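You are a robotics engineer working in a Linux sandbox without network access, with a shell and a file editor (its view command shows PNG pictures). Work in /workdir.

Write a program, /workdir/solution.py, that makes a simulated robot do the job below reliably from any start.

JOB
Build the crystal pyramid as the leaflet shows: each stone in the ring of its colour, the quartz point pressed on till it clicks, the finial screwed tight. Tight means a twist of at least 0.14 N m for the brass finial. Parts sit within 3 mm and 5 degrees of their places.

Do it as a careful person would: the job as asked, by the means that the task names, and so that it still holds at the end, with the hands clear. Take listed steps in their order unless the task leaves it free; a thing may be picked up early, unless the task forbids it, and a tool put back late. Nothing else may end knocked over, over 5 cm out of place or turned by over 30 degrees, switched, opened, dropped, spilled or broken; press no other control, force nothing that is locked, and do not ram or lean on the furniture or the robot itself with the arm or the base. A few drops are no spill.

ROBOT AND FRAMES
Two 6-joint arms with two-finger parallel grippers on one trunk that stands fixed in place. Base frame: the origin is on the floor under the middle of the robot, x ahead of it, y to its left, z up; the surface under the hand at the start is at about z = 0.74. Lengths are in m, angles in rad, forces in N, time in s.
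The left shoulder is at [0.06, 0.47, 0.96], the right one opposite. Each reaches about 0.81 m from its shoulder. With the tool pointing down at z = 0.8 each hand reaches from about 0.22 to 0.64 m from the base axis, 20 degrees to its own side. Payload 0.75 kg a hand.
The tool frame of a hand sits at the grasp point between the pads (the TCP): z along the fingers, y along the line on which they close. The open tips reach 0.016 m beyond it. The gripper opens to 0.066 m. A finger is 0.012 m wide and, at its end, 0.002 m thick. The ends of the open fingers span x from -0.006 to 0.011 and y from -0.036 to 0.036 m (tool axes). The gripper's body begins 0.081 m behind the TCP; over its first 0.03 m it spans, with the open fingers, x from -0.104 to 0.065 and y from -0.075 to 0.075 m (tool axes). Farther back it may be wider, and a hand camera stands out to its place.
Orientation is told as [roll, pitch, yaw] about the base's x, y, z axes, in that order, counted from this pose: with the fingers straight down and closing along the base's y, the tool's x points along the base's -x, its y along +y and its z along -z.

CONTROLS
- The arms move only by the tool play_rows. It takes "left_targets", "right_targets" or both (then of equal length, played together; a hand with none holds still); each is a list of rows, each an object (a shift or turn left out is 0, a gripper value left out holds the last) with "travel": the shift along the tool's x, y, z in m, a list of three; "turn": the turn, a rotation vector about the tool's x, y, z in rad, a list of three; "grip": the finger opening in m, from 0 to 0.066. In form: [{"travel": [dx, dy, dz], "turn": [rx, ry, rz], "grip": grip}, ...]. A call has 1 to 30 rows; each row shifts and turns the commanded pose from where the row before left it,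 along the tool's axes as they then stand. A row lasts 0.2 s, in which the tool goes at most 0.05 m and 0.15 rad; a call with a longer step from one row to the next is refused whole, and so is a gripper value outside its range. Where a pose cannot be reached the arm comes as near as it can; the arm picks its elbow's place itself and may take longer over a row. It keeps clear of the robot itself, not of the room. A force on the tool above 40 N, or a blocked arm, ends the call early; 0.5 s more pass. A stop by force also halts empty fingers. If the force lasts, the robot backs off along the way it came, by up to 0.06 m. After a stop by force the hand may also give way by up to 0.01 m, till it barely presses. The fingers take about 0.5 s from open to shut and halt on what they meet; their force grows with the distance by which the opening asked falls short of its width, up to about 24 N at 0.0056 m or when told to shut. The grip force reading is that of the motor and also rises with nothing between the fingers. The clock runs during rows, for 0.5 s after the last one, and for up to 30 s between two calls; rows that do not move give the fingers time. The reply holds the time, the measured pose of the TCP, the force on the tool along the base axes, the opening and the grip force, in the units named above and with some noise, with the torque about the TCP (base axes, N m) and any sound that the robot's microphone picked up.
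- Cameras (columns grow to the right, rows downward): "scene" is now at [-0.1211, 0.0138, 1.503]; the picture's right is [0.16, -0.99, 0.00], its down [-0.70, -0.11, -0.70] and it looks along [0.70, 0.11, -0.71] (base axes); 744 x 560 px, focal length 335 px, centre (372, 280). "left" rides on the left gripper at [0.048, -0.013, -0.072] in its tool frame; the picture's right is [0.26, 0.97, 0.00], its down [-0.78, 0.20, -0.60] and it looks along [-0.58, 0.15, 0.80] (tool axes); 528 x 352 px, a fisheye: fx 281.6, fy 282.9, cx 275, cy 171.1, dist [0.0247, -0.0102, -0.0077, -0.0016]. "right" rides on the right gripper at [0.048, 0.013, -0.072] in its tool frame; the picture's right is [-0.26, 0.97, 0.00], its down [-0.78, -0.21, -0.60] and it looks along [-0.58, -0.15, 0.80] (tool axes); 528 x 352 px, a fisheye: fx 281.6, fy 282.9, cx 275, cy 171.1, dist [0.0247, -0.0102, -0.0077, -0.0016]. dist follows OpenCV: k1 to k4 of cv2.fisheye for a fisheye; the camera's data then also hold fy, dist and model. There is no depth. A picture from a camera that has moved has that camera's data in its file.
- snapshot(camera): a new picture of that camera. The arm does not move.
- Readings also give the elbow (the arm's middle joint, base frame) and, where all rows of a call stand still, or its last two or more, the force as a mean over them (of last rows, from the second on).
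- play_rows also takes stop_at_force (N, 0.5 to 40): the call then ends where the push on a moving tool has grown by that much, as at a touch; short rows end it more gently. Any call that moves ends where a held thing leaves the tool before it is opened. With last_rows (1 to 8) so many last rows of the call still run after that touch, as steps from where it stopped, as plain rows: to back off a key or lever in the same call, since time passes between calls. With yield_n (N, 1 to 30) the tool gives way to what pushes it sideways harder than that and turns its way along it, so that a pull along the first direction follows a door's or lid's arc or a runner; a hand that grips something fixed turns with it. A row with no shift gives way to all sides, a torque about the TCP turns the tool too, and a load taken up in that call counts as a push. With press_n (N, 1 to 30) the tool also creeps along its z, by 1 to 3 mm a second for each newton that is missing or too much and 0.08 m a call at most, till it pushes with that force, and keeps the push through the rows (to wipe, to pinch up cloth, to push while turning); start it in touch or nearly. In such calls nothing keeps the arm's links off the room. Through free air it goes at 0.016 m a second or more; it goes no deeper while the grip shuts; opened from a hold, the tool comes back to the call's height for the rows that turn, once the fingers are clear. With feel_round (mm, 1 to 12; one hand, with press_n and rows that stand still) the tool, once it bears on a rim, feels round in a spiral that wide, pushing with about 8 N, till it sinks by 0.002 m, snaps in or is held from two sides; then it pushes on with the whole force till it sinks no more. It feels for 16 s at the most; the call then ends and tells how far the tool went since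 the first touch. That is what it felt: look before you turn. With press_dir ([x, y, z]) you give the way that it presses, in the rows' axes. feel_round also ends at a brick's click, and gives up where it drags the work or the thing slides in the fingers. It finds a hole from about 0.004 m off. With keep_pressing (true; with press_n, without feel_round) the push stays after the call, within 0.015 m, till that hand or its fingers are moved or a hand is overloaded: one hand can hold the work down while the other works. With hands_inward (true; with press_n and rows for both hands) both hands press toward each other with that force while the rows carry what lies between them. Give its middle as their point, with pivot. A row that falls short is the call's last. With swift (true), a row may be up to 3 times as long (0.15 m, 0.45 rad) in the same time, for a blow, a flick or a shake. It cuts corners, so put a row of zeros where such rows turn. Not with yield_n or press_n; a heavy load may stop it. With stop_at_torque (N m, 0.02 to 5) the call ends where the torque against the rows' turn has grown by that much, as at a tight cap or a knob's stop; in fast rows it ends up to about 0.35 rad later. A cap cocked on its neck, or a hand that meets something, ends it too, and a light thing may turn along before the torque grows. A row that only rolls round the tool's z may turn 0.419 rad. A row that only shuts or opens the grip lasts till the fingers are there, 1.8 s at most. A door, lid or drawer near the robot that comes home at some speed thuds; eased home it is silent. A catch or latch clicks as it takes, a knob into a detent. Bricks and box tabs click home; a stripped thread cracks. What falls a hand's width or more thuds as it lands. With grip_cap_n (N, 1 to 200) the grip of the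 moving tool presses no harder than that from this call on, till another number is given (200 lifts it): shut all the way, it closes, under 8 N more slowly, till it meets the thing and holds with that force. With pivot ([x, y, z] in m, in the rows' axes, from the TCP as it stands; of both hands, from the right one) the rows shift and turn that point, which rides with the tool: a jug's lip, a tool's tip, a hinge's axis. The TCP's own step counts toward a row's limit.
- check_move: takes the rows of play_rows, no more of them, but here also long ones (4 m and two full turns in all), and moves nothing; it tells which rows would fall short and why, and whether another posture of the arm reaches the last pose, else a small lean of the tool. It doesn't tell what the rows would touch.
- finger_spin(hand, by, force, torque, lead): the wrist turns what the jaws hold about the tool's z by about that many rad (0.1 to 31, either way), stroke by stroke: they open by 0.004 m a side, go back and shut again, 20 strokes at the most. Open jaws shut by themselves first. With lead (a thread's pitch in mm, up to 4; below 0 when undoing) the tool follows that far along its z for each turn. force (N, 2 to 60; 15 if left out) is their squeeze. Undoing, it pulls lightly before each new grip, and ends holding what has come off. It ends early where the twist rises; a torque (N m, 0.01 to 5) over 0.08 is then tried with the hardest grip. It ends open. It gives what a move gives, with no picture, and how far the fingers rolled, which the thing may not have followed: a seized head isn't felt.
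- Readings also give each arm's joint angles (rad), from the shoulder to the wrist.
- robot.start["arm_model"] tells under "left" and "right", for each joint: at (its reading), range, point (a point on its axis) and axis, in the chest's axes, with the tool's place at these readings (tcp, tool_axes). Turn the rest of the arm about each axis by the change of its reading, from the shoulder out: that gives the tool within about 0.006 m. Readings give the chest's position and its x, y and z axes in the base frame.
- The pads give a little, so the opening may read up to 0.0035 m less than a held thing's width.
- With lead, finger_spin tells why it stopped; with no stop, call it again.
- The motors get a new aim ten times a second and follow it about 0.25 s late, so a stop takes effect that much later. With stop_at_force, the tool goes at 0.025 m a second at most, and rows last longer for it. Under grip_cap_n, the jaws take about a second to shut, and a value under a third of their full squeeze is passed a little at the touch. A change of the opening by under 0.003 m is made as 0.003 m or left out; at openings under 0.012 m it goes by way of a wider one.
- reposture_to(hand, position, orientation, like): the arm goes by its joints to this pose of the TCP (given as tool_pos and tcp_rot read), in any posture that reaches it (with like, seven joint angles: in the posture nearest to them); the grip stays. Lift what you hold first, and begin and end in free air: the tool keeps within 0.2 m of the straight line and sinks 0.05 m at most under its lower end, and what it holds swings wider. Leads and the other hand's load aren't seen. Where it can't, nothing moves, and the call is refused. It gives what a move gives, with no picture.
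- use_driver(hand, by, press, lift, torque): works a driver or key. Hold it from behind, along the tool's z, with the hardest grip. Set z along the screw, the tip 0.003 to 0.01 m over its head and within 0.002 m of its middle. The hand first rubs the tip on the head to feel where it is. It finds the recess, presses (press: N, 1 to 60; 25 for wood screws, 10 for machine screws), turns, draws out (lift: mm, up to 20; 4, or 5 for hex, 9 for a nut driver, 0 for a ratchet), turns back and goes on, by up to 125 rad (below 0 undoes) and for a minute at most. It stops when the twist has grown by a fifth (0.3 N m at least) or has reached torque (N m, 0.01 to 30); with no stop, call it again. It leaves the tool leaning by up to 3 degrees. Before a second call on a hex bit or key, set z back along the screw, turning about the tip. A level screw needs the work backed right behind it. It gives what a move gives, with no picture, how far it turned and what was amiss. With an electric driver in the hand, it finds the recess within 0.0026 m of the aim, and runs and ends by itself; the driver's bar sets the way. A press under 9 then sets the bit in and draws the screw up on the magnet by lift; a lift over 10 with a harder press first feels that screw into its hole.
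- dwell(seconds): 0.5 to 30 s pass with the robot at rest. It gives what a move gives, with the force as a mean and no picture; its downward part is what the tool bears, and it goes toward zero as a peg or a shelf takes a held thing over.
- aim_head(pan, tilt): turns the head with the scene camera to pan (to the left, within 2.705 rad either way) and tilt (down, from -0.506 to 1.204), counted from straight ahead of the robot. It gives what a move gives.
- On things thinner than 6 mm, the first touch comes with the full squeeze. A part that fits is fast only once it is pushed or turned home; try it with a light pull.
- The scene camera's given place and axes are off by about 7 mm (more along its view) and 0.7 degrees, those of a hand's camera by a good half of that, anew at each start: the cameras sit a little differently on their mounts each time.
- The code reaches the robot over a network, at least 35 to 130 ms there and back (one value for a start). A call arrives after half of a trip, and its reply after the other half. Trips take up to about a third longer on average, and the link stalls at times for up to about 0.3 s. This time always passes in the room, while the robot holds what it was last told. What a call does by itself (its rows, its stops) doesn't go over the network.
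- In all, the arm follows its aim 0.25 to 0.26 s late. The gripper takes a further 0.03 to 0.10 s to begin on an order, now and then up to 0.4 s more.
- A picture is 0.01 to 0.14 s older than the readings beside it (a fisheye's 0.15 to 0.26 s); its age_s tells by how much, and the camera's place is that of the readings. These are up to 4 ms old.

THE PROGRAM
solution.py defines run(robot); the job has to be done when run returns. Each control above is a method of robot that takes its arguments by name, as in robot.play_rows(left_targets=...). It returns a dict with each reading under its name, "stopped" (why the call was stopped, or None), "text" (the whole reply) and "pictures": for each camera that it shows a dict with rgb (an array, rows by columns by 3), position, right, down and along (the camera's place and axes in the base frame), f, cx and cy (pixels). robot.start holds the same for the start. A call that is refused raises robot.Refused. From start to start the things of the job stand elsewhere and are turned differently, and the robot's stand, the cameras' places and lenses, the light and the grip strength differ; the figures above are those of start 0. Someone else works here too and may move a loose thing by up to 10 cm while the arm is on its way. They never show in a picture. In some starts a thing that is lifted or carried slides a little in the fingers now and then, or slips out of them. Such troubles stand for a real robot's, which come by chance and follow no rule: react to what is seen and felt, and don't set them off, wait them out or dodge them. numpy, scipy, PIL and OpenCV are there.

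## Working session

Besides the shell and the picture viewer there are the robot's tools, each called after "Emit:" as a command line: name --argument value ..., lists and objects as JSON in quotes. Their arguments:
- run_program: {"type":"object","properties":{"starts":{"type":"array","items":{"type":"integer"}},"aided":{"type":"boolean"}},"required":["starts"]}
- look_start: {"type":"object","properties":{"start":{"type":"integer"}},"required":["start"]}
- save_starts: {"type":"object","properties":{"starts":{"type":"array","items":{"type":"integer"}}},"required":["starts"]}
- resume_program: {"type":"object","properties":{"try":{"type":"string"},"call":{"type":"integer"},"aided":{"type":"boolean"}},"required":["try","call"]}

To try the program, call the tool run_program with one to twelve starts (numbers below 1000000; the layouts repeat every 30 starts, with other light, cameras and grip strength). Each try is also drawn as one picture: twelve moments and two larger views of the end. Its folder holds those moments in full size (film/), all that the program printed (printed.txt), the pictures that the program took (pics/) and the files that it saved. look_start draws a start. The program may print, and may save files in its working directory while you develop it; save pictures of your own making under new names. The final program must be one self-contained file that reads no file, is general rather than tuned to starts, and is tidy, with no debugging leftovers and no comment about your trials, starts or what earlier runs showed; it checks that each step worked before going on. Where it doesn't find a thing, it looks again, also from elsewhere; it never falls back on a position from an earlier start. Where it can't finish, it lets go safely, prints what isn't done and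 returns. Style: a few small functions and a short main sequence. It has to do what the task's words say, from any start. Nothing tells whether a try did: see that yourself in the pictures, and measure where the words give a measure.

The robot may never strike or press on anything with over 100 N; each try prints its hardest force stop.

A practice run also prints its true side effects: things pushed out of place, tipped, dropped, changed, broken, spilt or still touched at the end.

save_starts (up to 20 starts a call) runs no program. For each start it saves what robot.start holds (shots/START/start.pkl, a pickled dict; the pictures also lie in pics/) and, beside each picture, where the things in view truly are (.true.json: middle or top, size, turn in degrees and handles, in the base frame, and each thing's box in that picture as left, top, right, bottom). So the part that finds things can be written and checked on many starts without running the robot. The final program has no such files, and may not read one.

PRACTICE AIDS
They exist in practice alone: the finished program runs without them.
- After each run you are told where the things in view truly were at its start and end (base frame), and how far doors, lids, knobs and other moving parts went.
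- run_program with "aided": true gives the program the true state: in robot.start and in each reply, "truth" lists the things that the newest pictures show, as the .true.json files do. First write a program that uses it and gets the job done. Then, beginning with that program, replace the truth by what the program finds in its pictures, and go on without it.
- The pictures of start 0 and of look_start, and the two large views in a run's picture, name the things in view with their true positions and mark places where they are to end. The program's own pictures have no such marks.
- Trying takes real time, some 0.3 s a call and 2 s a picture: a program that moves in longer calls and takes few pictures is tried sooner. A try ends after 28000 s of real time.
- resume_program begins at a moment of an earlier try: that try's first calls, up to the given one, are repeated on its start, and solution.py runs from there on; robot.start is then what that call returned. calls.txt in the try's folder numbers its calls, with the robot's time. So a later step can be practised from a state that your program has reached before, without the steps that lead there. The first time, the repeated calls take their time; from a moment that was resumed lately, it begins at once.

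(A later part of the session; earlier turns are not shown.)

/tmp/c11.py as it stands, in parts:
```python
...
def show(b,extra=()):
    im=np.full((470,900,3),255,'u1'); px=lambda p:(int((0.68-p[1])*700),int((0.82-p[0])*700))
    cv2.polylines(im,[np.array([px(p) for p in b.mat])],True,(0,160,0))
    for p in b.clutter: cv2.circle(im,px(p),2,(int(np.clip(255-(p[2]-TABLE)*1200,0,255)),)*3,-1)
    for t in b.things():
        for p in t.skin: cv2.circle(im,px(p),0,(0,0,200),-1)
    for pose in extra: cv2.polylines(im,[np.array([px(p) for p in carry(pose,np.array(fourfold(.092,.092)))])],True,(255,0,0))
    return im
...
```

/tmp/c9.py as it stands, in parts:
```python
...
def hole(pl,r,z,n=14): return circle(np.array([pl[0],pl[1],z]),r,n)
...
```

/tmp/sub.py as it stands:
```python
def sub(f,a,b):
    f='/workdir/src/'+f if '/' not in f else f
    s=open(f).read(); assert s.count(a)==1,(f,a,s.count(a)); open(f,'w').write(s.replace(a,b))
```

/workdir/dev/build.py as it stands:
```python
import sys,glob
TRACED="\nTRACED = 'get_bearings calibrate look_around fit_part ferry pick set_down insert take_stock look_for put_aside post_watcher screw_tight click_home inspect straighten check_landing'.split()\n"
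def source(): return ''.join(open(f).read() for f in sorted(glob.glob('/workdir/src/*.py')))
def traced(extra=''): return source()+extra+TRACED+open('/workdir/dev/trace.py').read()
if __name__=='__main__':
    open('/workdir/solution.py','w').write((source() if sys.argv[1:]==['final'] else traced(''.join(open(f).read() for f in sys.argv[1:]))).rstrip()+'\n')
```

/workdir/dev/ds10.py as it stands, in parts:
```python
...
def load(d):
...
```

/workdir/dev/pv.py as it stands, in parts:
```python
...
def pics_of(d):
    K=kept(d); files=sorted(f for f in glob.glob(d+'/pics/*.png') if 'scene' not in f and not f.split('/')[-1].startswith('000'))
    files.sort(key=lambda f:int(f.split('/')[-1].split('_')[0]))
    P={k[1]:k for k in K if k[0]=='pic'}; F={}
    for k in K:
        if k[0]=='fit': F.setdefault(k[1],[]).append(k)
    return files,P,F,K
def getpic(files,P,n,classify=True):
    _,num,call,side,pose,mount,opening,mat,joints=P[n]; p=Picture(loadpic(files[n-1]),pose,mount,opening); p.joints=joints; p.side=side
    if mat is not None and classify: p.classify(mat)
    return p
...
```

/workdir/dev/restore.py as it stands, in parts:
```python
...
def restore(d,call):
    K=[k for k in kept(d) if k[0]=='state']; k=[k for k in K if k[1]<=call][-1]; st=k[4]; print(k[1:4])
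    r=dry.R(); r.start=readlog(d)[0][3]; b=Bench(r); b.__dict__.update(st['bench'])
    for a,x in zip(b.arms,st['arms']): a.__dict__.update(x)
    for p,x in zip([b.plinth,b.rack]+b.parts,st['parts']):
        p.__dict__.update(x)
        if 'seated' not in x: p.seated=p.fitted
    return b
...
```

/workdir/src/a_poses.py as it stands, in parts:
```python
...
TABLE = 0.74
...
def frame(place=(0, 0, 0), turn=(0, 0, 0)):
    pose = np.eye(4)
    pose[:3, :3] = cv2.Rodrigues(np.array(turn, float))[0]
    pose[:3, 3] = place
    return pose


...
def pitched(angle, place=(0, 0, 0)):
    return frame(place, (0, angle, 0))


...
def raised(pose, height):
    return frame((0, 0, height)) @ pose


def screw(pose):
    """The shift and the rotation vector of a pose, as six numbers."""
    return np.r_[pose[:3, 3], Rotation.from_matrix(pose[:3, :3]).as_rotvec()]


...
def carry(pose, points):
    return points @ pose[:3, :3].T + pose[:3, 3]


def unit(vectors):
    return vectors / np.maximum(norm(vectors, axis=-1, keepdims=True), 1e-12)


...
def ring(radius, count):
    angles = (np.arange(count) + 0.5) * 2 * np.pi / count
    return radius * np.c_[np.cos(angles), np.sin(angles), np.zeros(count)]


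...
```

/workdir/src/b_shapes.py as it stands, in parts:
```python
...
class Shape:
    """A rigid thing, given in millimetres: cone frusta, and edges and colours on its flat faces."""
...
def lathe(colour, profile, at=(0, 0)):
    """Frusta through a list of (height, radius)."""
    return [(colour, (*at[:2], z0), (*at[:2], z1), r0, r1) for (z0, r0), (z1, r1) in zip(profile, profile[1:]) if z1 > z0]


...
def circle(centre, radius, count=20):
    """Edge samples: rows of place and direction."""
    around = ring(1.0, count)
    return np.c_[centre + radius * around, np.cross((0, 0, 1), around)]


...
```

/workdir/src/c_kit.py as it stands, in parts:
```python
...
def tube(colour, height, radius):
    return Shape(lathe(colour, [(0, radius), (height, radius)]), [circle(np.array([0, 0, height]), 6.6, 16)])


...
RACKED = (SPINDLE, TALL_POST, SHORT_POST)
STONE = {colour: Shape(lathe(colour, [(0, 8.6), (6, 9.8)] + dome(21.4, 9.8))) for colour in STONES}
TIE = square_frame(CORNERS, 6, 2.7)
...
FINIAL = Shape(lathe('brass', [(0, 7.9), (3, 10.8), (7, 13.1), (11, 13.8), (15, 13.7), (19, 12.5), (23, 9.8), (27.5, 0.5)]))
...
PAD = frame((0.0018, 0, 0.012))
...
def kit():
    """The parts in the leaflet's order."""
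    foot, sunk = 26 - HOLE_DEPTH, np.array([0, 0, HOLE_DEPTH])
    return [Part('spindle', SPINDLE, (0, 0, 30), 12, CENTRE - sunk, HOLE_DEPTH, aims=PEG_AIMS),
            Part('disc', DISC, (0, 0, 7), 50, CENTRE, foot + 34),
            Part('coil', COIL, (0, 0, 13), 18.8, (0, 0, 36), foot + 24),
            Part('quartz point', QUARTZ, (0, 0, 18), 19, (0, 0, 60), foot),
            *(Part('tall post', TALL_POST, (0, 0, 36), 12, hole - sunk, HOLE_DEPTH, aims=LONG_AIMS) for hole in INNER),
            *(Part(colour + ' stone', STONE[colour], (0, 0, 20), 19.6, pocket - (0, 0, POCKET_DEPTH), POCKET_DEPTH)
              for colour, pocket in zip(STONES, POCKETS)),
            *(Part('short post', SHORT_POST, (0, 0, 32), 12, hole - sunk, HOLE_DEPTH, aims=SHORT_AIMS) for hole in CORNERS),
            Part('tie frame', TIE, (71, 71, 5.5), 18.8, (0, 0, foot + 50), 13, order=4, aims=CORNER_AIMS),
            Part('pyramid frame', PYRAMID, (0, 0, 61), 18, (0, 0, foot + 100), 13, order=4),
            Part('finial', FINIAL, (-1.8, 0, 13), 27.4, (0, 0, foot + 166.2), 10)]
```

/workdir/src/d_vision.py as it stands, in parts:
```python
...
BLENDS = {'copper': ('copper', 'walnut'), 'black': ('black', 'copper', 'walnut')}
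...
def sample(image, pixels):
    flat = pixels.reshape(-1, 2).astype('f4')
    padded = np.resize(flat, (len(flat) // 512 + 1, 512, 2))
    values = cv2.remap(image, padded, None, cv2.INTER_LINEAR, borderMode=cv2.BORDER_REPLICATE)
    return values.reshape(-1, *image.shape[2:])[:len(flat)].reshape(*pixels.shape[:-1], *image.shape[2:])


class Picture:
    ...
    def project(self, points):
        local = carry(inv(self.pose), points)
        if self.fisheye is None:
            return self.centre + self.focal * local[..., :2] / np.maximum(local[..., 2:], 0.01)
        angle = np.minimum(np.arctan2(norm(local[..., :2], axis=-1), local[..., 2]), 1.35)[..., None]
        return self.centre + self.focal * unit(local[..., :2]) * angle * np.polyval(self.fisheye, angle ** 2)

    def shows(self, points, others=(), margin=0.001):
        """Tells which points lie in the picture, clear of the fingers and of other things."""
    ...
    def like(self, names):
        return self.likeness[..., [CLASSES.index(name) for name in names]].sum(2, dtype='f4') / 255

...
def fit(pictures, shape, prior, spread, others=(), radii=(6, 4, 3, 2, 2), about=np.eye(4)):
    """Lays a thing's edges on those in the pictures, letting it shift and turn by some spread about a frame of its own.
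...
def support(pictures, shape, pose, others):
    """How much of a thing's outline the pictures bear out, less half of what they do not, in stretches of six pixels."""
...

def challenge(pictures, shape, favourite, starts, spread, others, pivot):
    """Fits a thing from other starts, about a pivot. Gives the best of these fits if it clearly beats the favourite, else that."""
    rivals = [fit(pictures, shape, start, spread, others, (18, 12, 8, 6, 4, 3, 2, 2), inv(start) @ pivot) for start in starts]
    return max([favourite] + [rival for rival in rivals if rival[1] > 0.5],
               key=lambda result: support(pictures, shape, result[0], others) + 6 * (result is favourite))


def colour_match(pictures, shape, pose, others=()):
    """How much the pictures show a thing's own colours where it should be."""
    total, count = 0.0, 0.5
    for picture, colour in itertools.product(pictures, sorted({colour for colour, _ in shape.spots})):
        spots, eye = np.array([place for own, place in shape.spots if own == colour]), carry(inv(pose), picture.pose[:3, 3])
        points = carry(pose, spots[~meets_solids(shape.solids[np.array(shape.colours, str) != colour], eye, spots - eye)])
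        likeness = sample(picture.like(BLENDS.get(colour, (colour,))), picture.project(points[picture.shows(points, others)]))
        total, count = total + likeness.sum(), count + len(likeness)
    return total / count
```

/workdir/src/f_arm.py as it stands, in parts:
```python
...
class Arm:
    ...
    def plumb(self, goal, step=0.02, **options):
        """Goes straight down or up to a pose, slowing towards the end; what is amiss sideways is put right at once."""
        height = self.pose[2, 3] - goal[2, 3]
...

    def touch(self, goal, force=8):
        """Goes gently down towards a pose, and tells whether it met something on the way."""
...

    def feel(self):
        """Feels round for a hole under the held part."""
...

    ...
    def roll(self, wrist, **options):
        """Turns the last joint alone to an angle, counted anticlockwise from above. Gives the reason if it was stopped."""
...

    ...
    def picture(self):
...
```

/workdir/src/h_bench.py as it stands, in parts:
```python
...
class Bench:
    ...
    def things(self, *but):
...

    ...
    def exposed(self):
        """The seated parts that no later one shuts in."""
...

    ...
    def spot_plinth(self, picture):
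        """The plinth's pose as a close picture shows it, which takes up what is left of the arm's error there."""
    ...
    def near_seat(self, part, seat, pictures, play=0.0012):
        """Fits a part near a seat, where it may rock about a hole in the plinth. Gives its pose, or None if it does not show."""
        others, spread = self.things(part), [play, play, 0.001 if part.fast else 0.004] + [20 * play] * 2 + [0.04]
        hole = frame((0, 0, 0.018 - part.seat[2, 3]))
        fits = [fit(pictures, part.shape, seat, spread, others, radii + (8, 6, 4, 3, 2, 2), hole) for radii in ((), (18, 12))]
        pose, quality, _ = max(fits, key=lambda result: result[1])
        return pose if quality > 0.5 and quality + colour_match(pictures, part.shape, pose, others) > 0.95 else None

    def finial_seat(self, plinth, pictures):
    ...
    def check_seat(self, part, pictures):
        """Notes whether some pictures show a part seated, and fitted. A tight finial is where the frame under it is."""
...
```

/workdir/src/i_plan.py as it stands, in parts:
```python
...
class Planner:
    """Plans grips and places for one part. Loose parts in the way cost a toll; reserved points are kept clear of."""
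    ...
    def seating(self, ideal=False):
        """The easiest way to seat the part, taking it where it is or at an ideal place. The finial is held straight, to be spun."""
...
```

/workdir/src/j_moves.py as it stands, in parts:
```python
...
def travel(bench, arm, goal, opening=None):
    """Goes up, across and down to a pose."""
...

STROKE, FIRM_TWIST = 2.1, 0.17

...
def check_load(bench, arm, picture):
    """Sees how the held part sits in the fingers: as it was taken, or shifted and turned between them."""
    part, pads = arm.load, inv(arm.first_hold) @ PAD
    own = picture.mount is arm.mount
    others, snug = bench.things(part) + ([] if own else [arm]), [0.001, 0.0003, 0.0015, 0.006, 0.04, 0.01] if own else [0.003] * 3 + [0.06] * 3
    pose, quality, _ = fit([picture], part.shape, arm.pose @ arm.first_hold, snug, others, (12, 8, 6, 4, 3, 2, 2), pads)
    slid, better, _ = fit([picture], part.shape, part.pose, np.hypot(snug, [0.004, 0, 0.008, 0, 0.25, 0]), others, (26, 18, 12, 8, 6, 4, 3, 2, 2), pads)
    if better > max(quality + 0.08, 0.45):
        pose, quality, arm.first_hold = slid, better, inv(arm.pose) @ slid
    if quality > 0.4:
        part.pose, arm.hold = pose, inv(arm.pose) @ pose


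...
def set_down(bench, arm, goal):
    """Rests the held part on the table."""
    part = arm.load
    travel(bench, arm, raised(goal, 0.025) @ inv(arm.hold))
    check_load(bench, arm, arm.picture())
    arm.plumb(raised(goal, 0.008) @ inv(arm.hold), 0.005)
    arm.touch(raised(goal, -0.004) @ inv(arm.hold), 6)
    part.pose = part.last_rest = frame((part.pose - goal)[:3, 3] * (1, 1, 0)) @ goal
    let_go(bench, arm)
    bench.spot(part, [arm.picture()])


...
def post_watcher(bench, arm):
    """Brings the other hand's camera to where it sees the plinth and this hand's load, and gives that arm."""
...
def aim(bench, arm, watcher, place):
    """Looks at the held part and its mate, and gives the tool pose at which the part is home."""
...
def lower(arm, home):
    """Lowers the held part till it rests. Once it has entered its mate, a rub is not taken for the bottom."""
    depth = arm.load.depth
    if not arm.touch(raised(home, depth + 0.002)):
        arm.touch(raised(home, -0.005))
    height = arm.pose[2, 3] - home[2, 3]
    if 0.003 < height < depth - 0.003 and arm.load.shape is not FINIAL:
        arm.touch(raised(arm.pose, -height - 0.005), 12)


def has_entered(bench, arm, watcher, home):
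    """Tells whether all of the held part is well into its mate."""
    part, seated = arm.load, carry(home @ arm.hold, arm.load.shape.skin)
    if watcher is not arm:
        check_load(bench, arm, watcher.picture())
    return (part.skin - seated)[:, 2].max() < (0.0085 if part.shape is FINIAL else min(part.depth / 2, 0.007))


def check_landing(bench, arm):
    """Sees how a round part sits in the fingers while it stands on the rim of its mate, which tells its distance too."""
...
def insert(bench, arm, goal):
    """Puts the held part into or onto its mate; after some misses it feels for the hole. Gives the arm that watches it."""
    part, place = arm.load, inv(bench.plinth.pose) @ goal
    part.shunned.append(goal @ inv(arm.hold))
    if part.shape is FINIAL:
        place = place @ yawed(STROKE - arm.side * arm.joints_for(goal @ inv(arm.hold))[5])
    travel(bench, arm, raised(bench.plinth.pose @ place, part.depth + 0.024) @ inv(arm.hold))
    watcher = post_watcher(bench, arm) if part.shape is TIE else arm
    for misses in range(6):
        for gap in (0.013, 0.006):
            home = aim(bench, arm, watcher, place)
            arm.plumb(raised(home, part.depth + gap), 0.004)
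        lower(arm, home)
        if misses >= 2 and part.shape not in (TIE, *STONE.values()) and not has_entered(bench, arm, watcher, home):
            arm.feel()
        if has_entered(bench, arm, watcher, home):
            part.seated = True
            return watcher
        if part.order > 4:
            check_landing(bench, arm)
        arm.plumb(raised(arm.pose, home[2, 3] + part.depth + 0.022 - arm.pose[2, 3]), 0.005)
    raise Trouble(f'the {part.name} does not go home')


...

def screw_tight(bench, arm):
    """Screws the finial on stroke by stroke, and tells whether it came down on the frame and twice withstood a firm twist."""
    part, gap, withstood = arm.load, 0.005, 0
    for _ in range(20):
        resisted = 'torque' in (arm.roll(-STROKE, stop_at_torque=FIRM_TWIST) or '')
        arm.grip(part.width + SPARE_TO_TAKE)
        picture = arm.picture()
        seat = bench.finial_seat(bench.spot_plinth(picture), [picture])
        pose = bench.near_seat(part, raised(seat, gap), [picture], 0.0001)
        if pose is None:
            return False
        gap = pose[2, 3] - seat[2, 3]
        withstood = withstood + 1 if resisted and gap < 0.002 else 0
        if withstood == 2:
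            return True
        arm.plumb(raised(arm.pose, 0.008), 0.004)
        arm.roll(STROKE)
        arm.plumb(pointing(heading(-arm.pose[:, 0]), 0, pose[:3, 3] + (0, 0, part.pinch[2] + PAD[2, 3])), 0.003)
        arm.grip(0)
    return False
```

```bash
cd /workdir && cat > /tmp/e2.py <<'E'
import sys; sys.path.insert(0,'/workdir/dev')
from sub import sub
sub('d_vision.py', '''def challenge(pictures, shape, favourite, starts, spread, others, pivot):
    """Fits a thing from other starts, about a pivot. Gives the best of these fits if it clearly beats the favourite, else that."""
    rivals = [fit(pictures, shape, start, spread, others, (18, 12, 8, 6, 4, 3, 2, 2), inv(start) @ pivot) for start in starts]
    return max([favourite] + [rival for rival in rivals if rival[1] > 0.5],
               key=lambda result: support(pictures, shape, result[0], others) + 6 * (result is favourite))
''', '''def challenge(favourite, margin, pictures, shape, starts, spread, others, pivot):
    """Fits a thing from other starts, about a pivot. Gives the best of these fits if it beats the favourite by a margin, else that."""
    rivals = [fit(pictures, shape, start, spread, others, (18, 12, 8, 6, 4, 3, 2, 2), inv(start) @ pivot) for start in starts]
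    return max([favourite] + [rival for rival in rivals if rival[1] > 0.5],
               key=lambda result: support(pictures, shape, result[0], others) + margin * (result is favourite))
''')
sub('d_vision.py', '''likeness = sample(picture.like(BLENDS.get(colour, (colour,))), picture.project(points[picture.shows(points, others)]))''',
 '''likeness = sample(picture.like(BLENDS.get(colour, (colour,))), picture.project(points[picture.shows(points, others)]))''')
sub('c_kit.py', '''    return Shape(lathe(colour, [(0, radius), (height, radius)]), [circle(np.array([0, 0, height]), 6.6, 16)])
''', '''    wall = ring(max(0.7 * radius, 8.3), int(radius / 2))
    return Shape(lathe(colour, [(0, radius), (height, radius)]), [circle(np.array([0, 0, height]), 6.6, 16)],
                 [(colour, place + (0, 0, level)) for level in range(4, height, 8) for place in wall])
''')
sub('c_kit.py', '''(0, 0, 18), 19, (0, 0, 60), foot),''', '''(0, 0, 18), 19, (0, 0, 61.5), 8.5),''')
sub('h_bench.py', '''        pose, quality, _ = max(fits, key=lambda result: result[1])
        return pose if quality > 0.5 and quality + colour_match(pictures, part.shape, pose, others) > 0.95 else None
''', '''        best, mouth = max(fits, key=lambda result: result[1]), seat @ frame((0, 0, part.depth))
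        if best[1] < 0.75 and mouth[2, 3] < TABLE + 0.028:
            wedged = [mouth @ frame(turn=lean * axis) @ frame((0, 0, -sunk)) for lean, sunk in ((0.12, 0.007), (0.3, 0.005)) for axis in ring(1, 8)]
            best = challenge(best, 10 + 2 * len(pictures), pictures, part.shape, wedged, [play, play, 0.002, 0.08, 0.08, 0.01], others, mouth)
        pose, quality, _ = best
        return pose if quality > 0.42 and quality + colour_match(pictures, part.shape, pose, others) > 0.95 else None
''')
sub('h_bench.py', '''"""Fits a part near a seat, where it may rock about a hole in the plinth. Gives its pose, or None if it does not show."""''',
 '''"""Fits a part near a seat; it may rock in a hole of the plinth or be wedged in its mouth. Gives its pose, or None."""''')
sub('j_moves.py', '''    """Sees how the held part sits in the fingers: as it was taken, or shifted and turned between them."""
    part, pads = arm.load, inv(arm.first_hold) @ PAD
    own = picture.mount is arm.mount
    others, snug = bench.things(part) + ([] if own else [arm]), [0.001, 0.0003, 0.0015, 0.006, 0.04, 0.01] if own else [0.003] * 3 + [0.06] * 3
    pose, quality, _ = fit([picture], part.shape, arm.pose @ arm.first_hold, snug, others, (12, 8, 6, 4, 3, 2, 2), pads)
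    slid, better, _ = fit([picture], part.shape, part.pose, np.hypot(snug, [0.004, 0, 0.008, 0, 0.25, 0]), others, (26, 18, 12, 8, 6, 4, 3, 2, 2), pads)
    if better > max(quality + 0.08, 0.45):
        pose, quality, arm.first_hold = slid, better, inv(arm.pose) @ slid
    if quality > 0.4:
        part.pose, arm.hold = pose, inv(arm.pose) @ pose
''', '''    """Sees how the held part sits in the fingers: as it was taken, or slid down and swivelled between them."""
    part, pads, own = arm.load, arm.pose @ PAD, picture.mount is arm.mount
    others, snug = bench.things(part) + ([] if own else [arm]), [0.001, 0.0003, 0.0015, 0.006, 0.04, 0.01] if own else [0.003] * 3 + [0.06] * 3
    as_taken = fit([picture], part.shape, arm.pose @ arm.first_hold, snug, others, (12, 8, 6, 4, 3, 2, 2), inv(arm.first_hold) @ PAD)
    drops = (0, 0.008, -0.008, 0.018, 0.03)[:5 if part.shape in RACKED else 2]
    slides = list(itertools.product(drops, (0, 0.15, -0.15, 0.3, -0.3, 0.55, -0.55)))[:1 if as_taken[1] > 0.72 else None]
    starts = [pads @ pitched(swivel) @ inv(pads) @ raised(part.pose, -drop) for drop, swivel in slides]
    best = challenge(as_taken, 6, [picture], part.shape, starts, np.hypot(snug, [0.004, 0, 0.006, 0, 0.12, 0]), others, pads)
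    if best[1] > 0.4:
        part.pose, arm.hold = best[0], inv(arm.pose) @ best[0]
        arm.first_hold = arm.first_hold if best is as_taken else arm.hold
''')
sub('j_moves.py', '''    """Lowers the held part till it rests. Once it has entered its mate, a rub is not taken for the bottom."""
    depth = arm.load.depth
    if not arm.touch(raised(home, depth + 0.002)):
        arm.touch(raised(home, -0.005))
    height = arm.pose[2, 3] - home[2, 3]
    if 0.003 < height < depth - 0.003 and arm.load.shape is not FINIAL:
''', '''    """Lowers the held part till it rests; a rub on the way is not taken for the bottom. A stone would wedge if it were pressed."""
    depth, is_stone = arm.load.depth, arm.load.shape in STONE.values()
    if not arm.touch(raised(home, depth + 0.002)):
        arm.touch(raised(home, 0.001 if is_stone else -0.005))
    height = arm.pose[2, 3] - home[2, 3]
    if 0.003 < height < depth - 0.003 and arm.load.shape is not FINIAL and not is_stone:
''')
sub('j_moves.py', '''    if watcher is not arm:
        check_load(bench, arm, watcher.picture())
    return (part.skin - seated)[:, 2].max() < (0.0085 if part.shape is FINIAL else min(part.depth / 2, 0.007))
''', '''    if watcher is not arm or part.shape in RACKED:
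        check_load(bench, arm, watcher.picture())
    return (part.skin - seated)[:, 2].max() < (0.0085 if part.shape is FINIAL else min(0.6 * part.depth, 0.009))
''')
sub('j_moves.py', '''    travel(bench, arm, raised(bench.plinth.pose @ place, part.depth + 0.024) @ inv(arm.hold))
    watcher = post_watcher(bench, arm) if part.shape is TIE else arm
    for misses in range(6):
        for gap in (0.013, 0.006):
            home = aim(bench, arm, watcher, place)
            arm.plumb(raised(home, part.depth + gap), 0.004)
        lower(arm, home)
        if misses >= 2 and part.shape not in (TIE, *STONE.values()) and not has_entered(bench, arm, watcher, home):
            arm.feel()
        if has_entered(bench, arm, watcher, home):
            part.seated = True
            return watcher
        if part.order > 4:
            check_landing(bench, arm)
        arm.plumb(raised(arm.pose, home[2, 3] + part.depth + 0.022 - arm.pose[2, 3]), 0.005)
''', '''    hover, is_stone = part.depth + (0.04 if part.seat[2, 3] < 0.02 else 0.024), part.shape in STONE.values()
    travel(bench, arm, raised(bench.plinth.pose @ place, hover) @ inv(arm.hold))
    watcher = post_watcher(bench, arm) if part.shape is TIE else arm
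    for misses, nudge in enumerate((0, 0, 0.0012, 0.0012, -0.0012, 0.002)):
        for gap in (0.013, 0.006):
            home = aim(bench, arm, watcher, place)
            home[:2, 3] += is_stone * nudge * unit(home[:2, 0])
            arm.plumb(raised(home, part.depth + gap), 0.004)
        seat = home @ arm.hold
        lower(arm, home)
        part.seated = has_entered(bench, arm, watcher, seat)
        if misses >= 2 and not (part.seated or is_stone or part.shape is TIE):
            arm.feel()
            part.seated = has_entered(bench, arm, watcher, seat)
        if part.seated:
            return watcher
        if part.order > 4:
            check_landing(bench, arm)
        arm.plumb(raised(arm.pose, seat[2, 3] + hover - part.pose[2, 3]), 0.005)
''')
sub('j_moves.py', '''def has_entered(bench, arm, watcher, home):''', '''def has_entered(bench, arm, watcher, seat):''')
sub('j_moves.py', '''    part, seated = arm.load, carry(home @ arm.hold, arm.load.shape.skin)
''', '''    part = arm.load
''')
sub('j_moves.py', '''(part.skin - seated)[:, 2].max()''', '''(part.skin - carry(seat, part.shape.skin))[:, 2].max()''')
sub('j_moves.py', '''    """Puts the held part into or onto its mate; after some misses it feels for the hole. Gives the arm that watches it."""''',
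'''    """Puts the held part into or onto its mate, and gives the arm that watches it.

    After some misses it feels for the hole; a stone would tip over from that, and is aimed a little nearer or farther instead.
    """''')
sub('j_moves.py', '''def screw_tight(bench, arm):
    """Screws the finial on stroke by stroke, and tells whether it came down on the frame and twice withstood a firm twist."""
    part, gap, withstood = arm.load, 0.005, 0
    for _ in range(20):
        resisted = 'torque' in (arm.roll(-STROKE, stop_at_torque=FIRM_TWIST) or '')
''', '''def wring(arm):
    """Twists on in small steps till the torque reads well above what is asked for. Tells whether it got firm."""
    torques = [0, 0, 0]
    while np.mean(torques[-3:]) < FULL_TWIST and len(torques) < 20:
        arm.roll(arm.side * arm.sent[5] - 0.04)
        torques.append(arm.reply[arm.name + '_torque'][2])
    return np.mean(torques[-3:]) > FIRM_TWIST


def screw_tight(bench, arm):
    """Screws the finial on stroke by stroke, and tells whether it came down on the frame and withstood a firm twist."""
    part, gap, snug = arm.load, 0.005, False
    for _ in range(20):
        resisted = wring(arm) if snug else 'torque' in (arm.roll(-STROKE, stop_at_torque=FIRM_TWIST) or '')
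''')
sub('j_moves.py', '''        withstood = withstood + 1 if resisted and gap < 0.002 else 0
        if withstood == 2:
            return True
''', '''        if snug and resisted:
            return True
        snug = resisted and gap < 0.002
''')
sub('j_moves.py', 'STROKE, FIRM_TWIST = 2.1, 0.17', 'STROKE, FIRM_TWIST, FULL_TWIST = 2.1, 0.17, 0.22')
E
python3 /tmp/e2.py; grep -n "TRACED" dev/build.py | cut -c1-400
```

```text
2:TRACED="\nTRACED = 'get_bearings calibrate look_around fit_part ferry pick set_down insert take_stock look_for put_aside post_watcher screw_tight click_home inspect straighten check_landing'.split()\n"
4:def traced(extra=''): return source()+extra+TRACED+open('/workdir/dev/trace.py').read()
```

```bash
cd /workdir && cat > /tmp/t.py <<'E'
import sys; sys.path.insert(0,'/workdir/dev')
from pv import *
import restore as RS
for run,call,nums in (('017_start127',339,(80,81)),('017_start124',386,(82,83,85,86,88)),('017_start131',489,(103,104,106,107)),('017_start132',346,(72,73,75,76))):
    d='/workdir/runs/'+run; files,P,F,K=pics_of(d); b=RS.restore(d,call); arm=b.arms[0]
    part=next(p for p in b.parts if not p.fitted); first=True
    for n in nums:
        p=getpic(files,P,n); p.mount=arm.mount; arm.joints=P[n][8]
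        f=[f for f in F[n] if f[2]!='PLINTH'][0]
        if first: arm.load=part; arm.hold=arm.first_hold=inv(arm.pose)@f[3]; h0=arm.hold; first=False
        part.pose=arm.pose@arm.hold; t0=time.time(); b.spot_plinth(p); RS.check_load(b,arm,p)
        print(run,n,part.name,screw(inv(h0)@arm.hold)*1e3,'%.1fs'%(time.time()-t0))
d='/workdir/runs/017_start127'; files,P,F,K=pics_of(d); b=RS.restore(d,339); part=next(p for p in b.parts if not p.fitted)
p=getpic(files,P,82); b.spot_plinth(p); part.seated=True; b.check_seat(part,[p]); print(part.seated,part.fitted,screw(inv(b.plinth.pose@part.seat)@part.pose)*1e3)
t0=time.time(); pl=RS.Planner(b,part).seating(); print(pl.cost,pl.arm.name,(part.pose@pl.grasp).round(2),RS.Planner(b,part).seating(ideal=True).cost)
d='/workdir/runs/017_start131'; files,P,F,K=pics_of(d); b=RS.restore(d,672); part=b.parts[10]
ps=[getpic(files,P,n) for n in (135,136,137)]
for q in b.exposed(): b.check_seat(q,ps); print(q.name,q.seated,q.fitted,screw(inv(b.plinth.pose@q.seat)@q.pose)*1e3)
pl=RS.Planner(b,part).seating(); print(pl.cost,pl.arm and pl.arm.name,RS.Planner(b,part).seating(ideal=True).cost)
E
python3 /tmp/t.py 2>&1 | tail -50
```

```text
(328, 'fit_part', 'tall post')
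017_start127 80 tall post [  4.55   3.42 -32.4   59.16 -64.38  -2.43] 1.6s
017_start127 81 tall post [  1.53   0.75 -32.83  29.01 -30.82  -1.95] 0.1s
(377, 'fit_part', 'tall post')
017_start124 82 tall post [ -0.2   -0.59  -8.12 -16.29   2.68  -0.03] 1.7s
017_start124 83 tall post [ -0.19  -0.63  -7.84 -13.16   3.52  -0.1 ] 1.6s
017_start124 85 tall post [ -0.2   13.13  -5.61 204.24   7.25   1.32] 1.6s
017_start124 86 tall post [ -0.44  12.82  -4.93 203.95  10.1    2.66] 1.5s
017_start124 88 tall post [ -0.23  11.2   -5.01 179.56   5.5    0.62] 1.6s
(476, 'fit_part', 'purple stone')
017_start131 103 purple stone [-0.25  0.09  0.71 15.93 26.53 -0.08] 0.1s
017_start131 104 purple stone [-0.28  0.04  0.61 13.61 21.84 -0.16] 0.1s
017_start131 106 purple stone [  1.    -0.64   0.38 -10.78 -17.88  -0.06] 0.6s
017_start131 107 purple stone [  1.06  -0.64   0.24 -14.43 -23.85  -0.02] 0.1s
(335, 'fit_part', 'blue stone')
017_start132 72 blue stone [  1.07   0.     0.14  -1.62 -22.24  -0.73] 0.1s
017_start132 73 blue stone [  1.31  -0.01   0.49   0.06 -26.07   0.01] 0.1s
017_start132 75 blue stone [  1.11   0.01   0.13  -1.03 -23.85  -0.45] 0.1s
017_start132 76 blue stone [  1.05  -0.11   0.51  -0.14 -16.68  -0.2 ] 0.1s
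(328, 'fit_part', 'tall post')
False False [   1.32   -1.26   11.13 -244.37 -270.31   18.32]
3.245242750296522 left [[-0.72  0.68  0.15  0.34]
 [ 0.67  0.73 -0.12  0.08]
 [-0.19  0.01 -0.98  0.82]
 [ 0.    0.    0.    1.  ]] 1.2945726083887759
(671, 'fit_part', 'tie frame')
quartz point True True [-0.1  -0.42  0.71  0.11  1.7   0.  ]
tall post True True [ 0.14 -0.06 -0.4  -2.05  1.43  0.  ]
tall post True True [-0.62 -0.11 -0.05 -0.87  3.34 -0.  ]
tall post True True [-0.59 -0.73  0.17 -1.93  3.29  0.  ]
tall post True True [ 0.32 -0.37  0.16  4.56  2.57  0.  ]
blue stone True True [-0.38  0.67  0.5  -3.37  3.23  0.  ]
pink stone True True [-0.75  0.12  0.11 -0.56 -6.64  0.  ]
purple stone False False [  -2.13   -1.66    4.58 -456.95   80.61  -15.06]
green stone True True [-0.45  0.23  0.48 -1.48 -3.19  0.  ]
short post True True [ -0.48  -0.18  -0.14 -13.63   7.31  -0.  ]
short post True True [ 0.01  0.09  0.03 -4.77 -1.81  0.  ]
short post True True [-0.85 -0.26  0.24 -0.72  2.69 -0.  ]
short post True True [-0.17 -0.3   0.16  6.55 17.03 -0.  ]
8.674661056165254 left 4.283889117738639
```

```bash
cd /workdir && sed -i "s/straighten check_landing'/straighten check_landing wring'/" dev/build.py && python3 dev/build.py && cp -r src old/src4 && python3 -c "import solution"
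```

```text
(no output)
```

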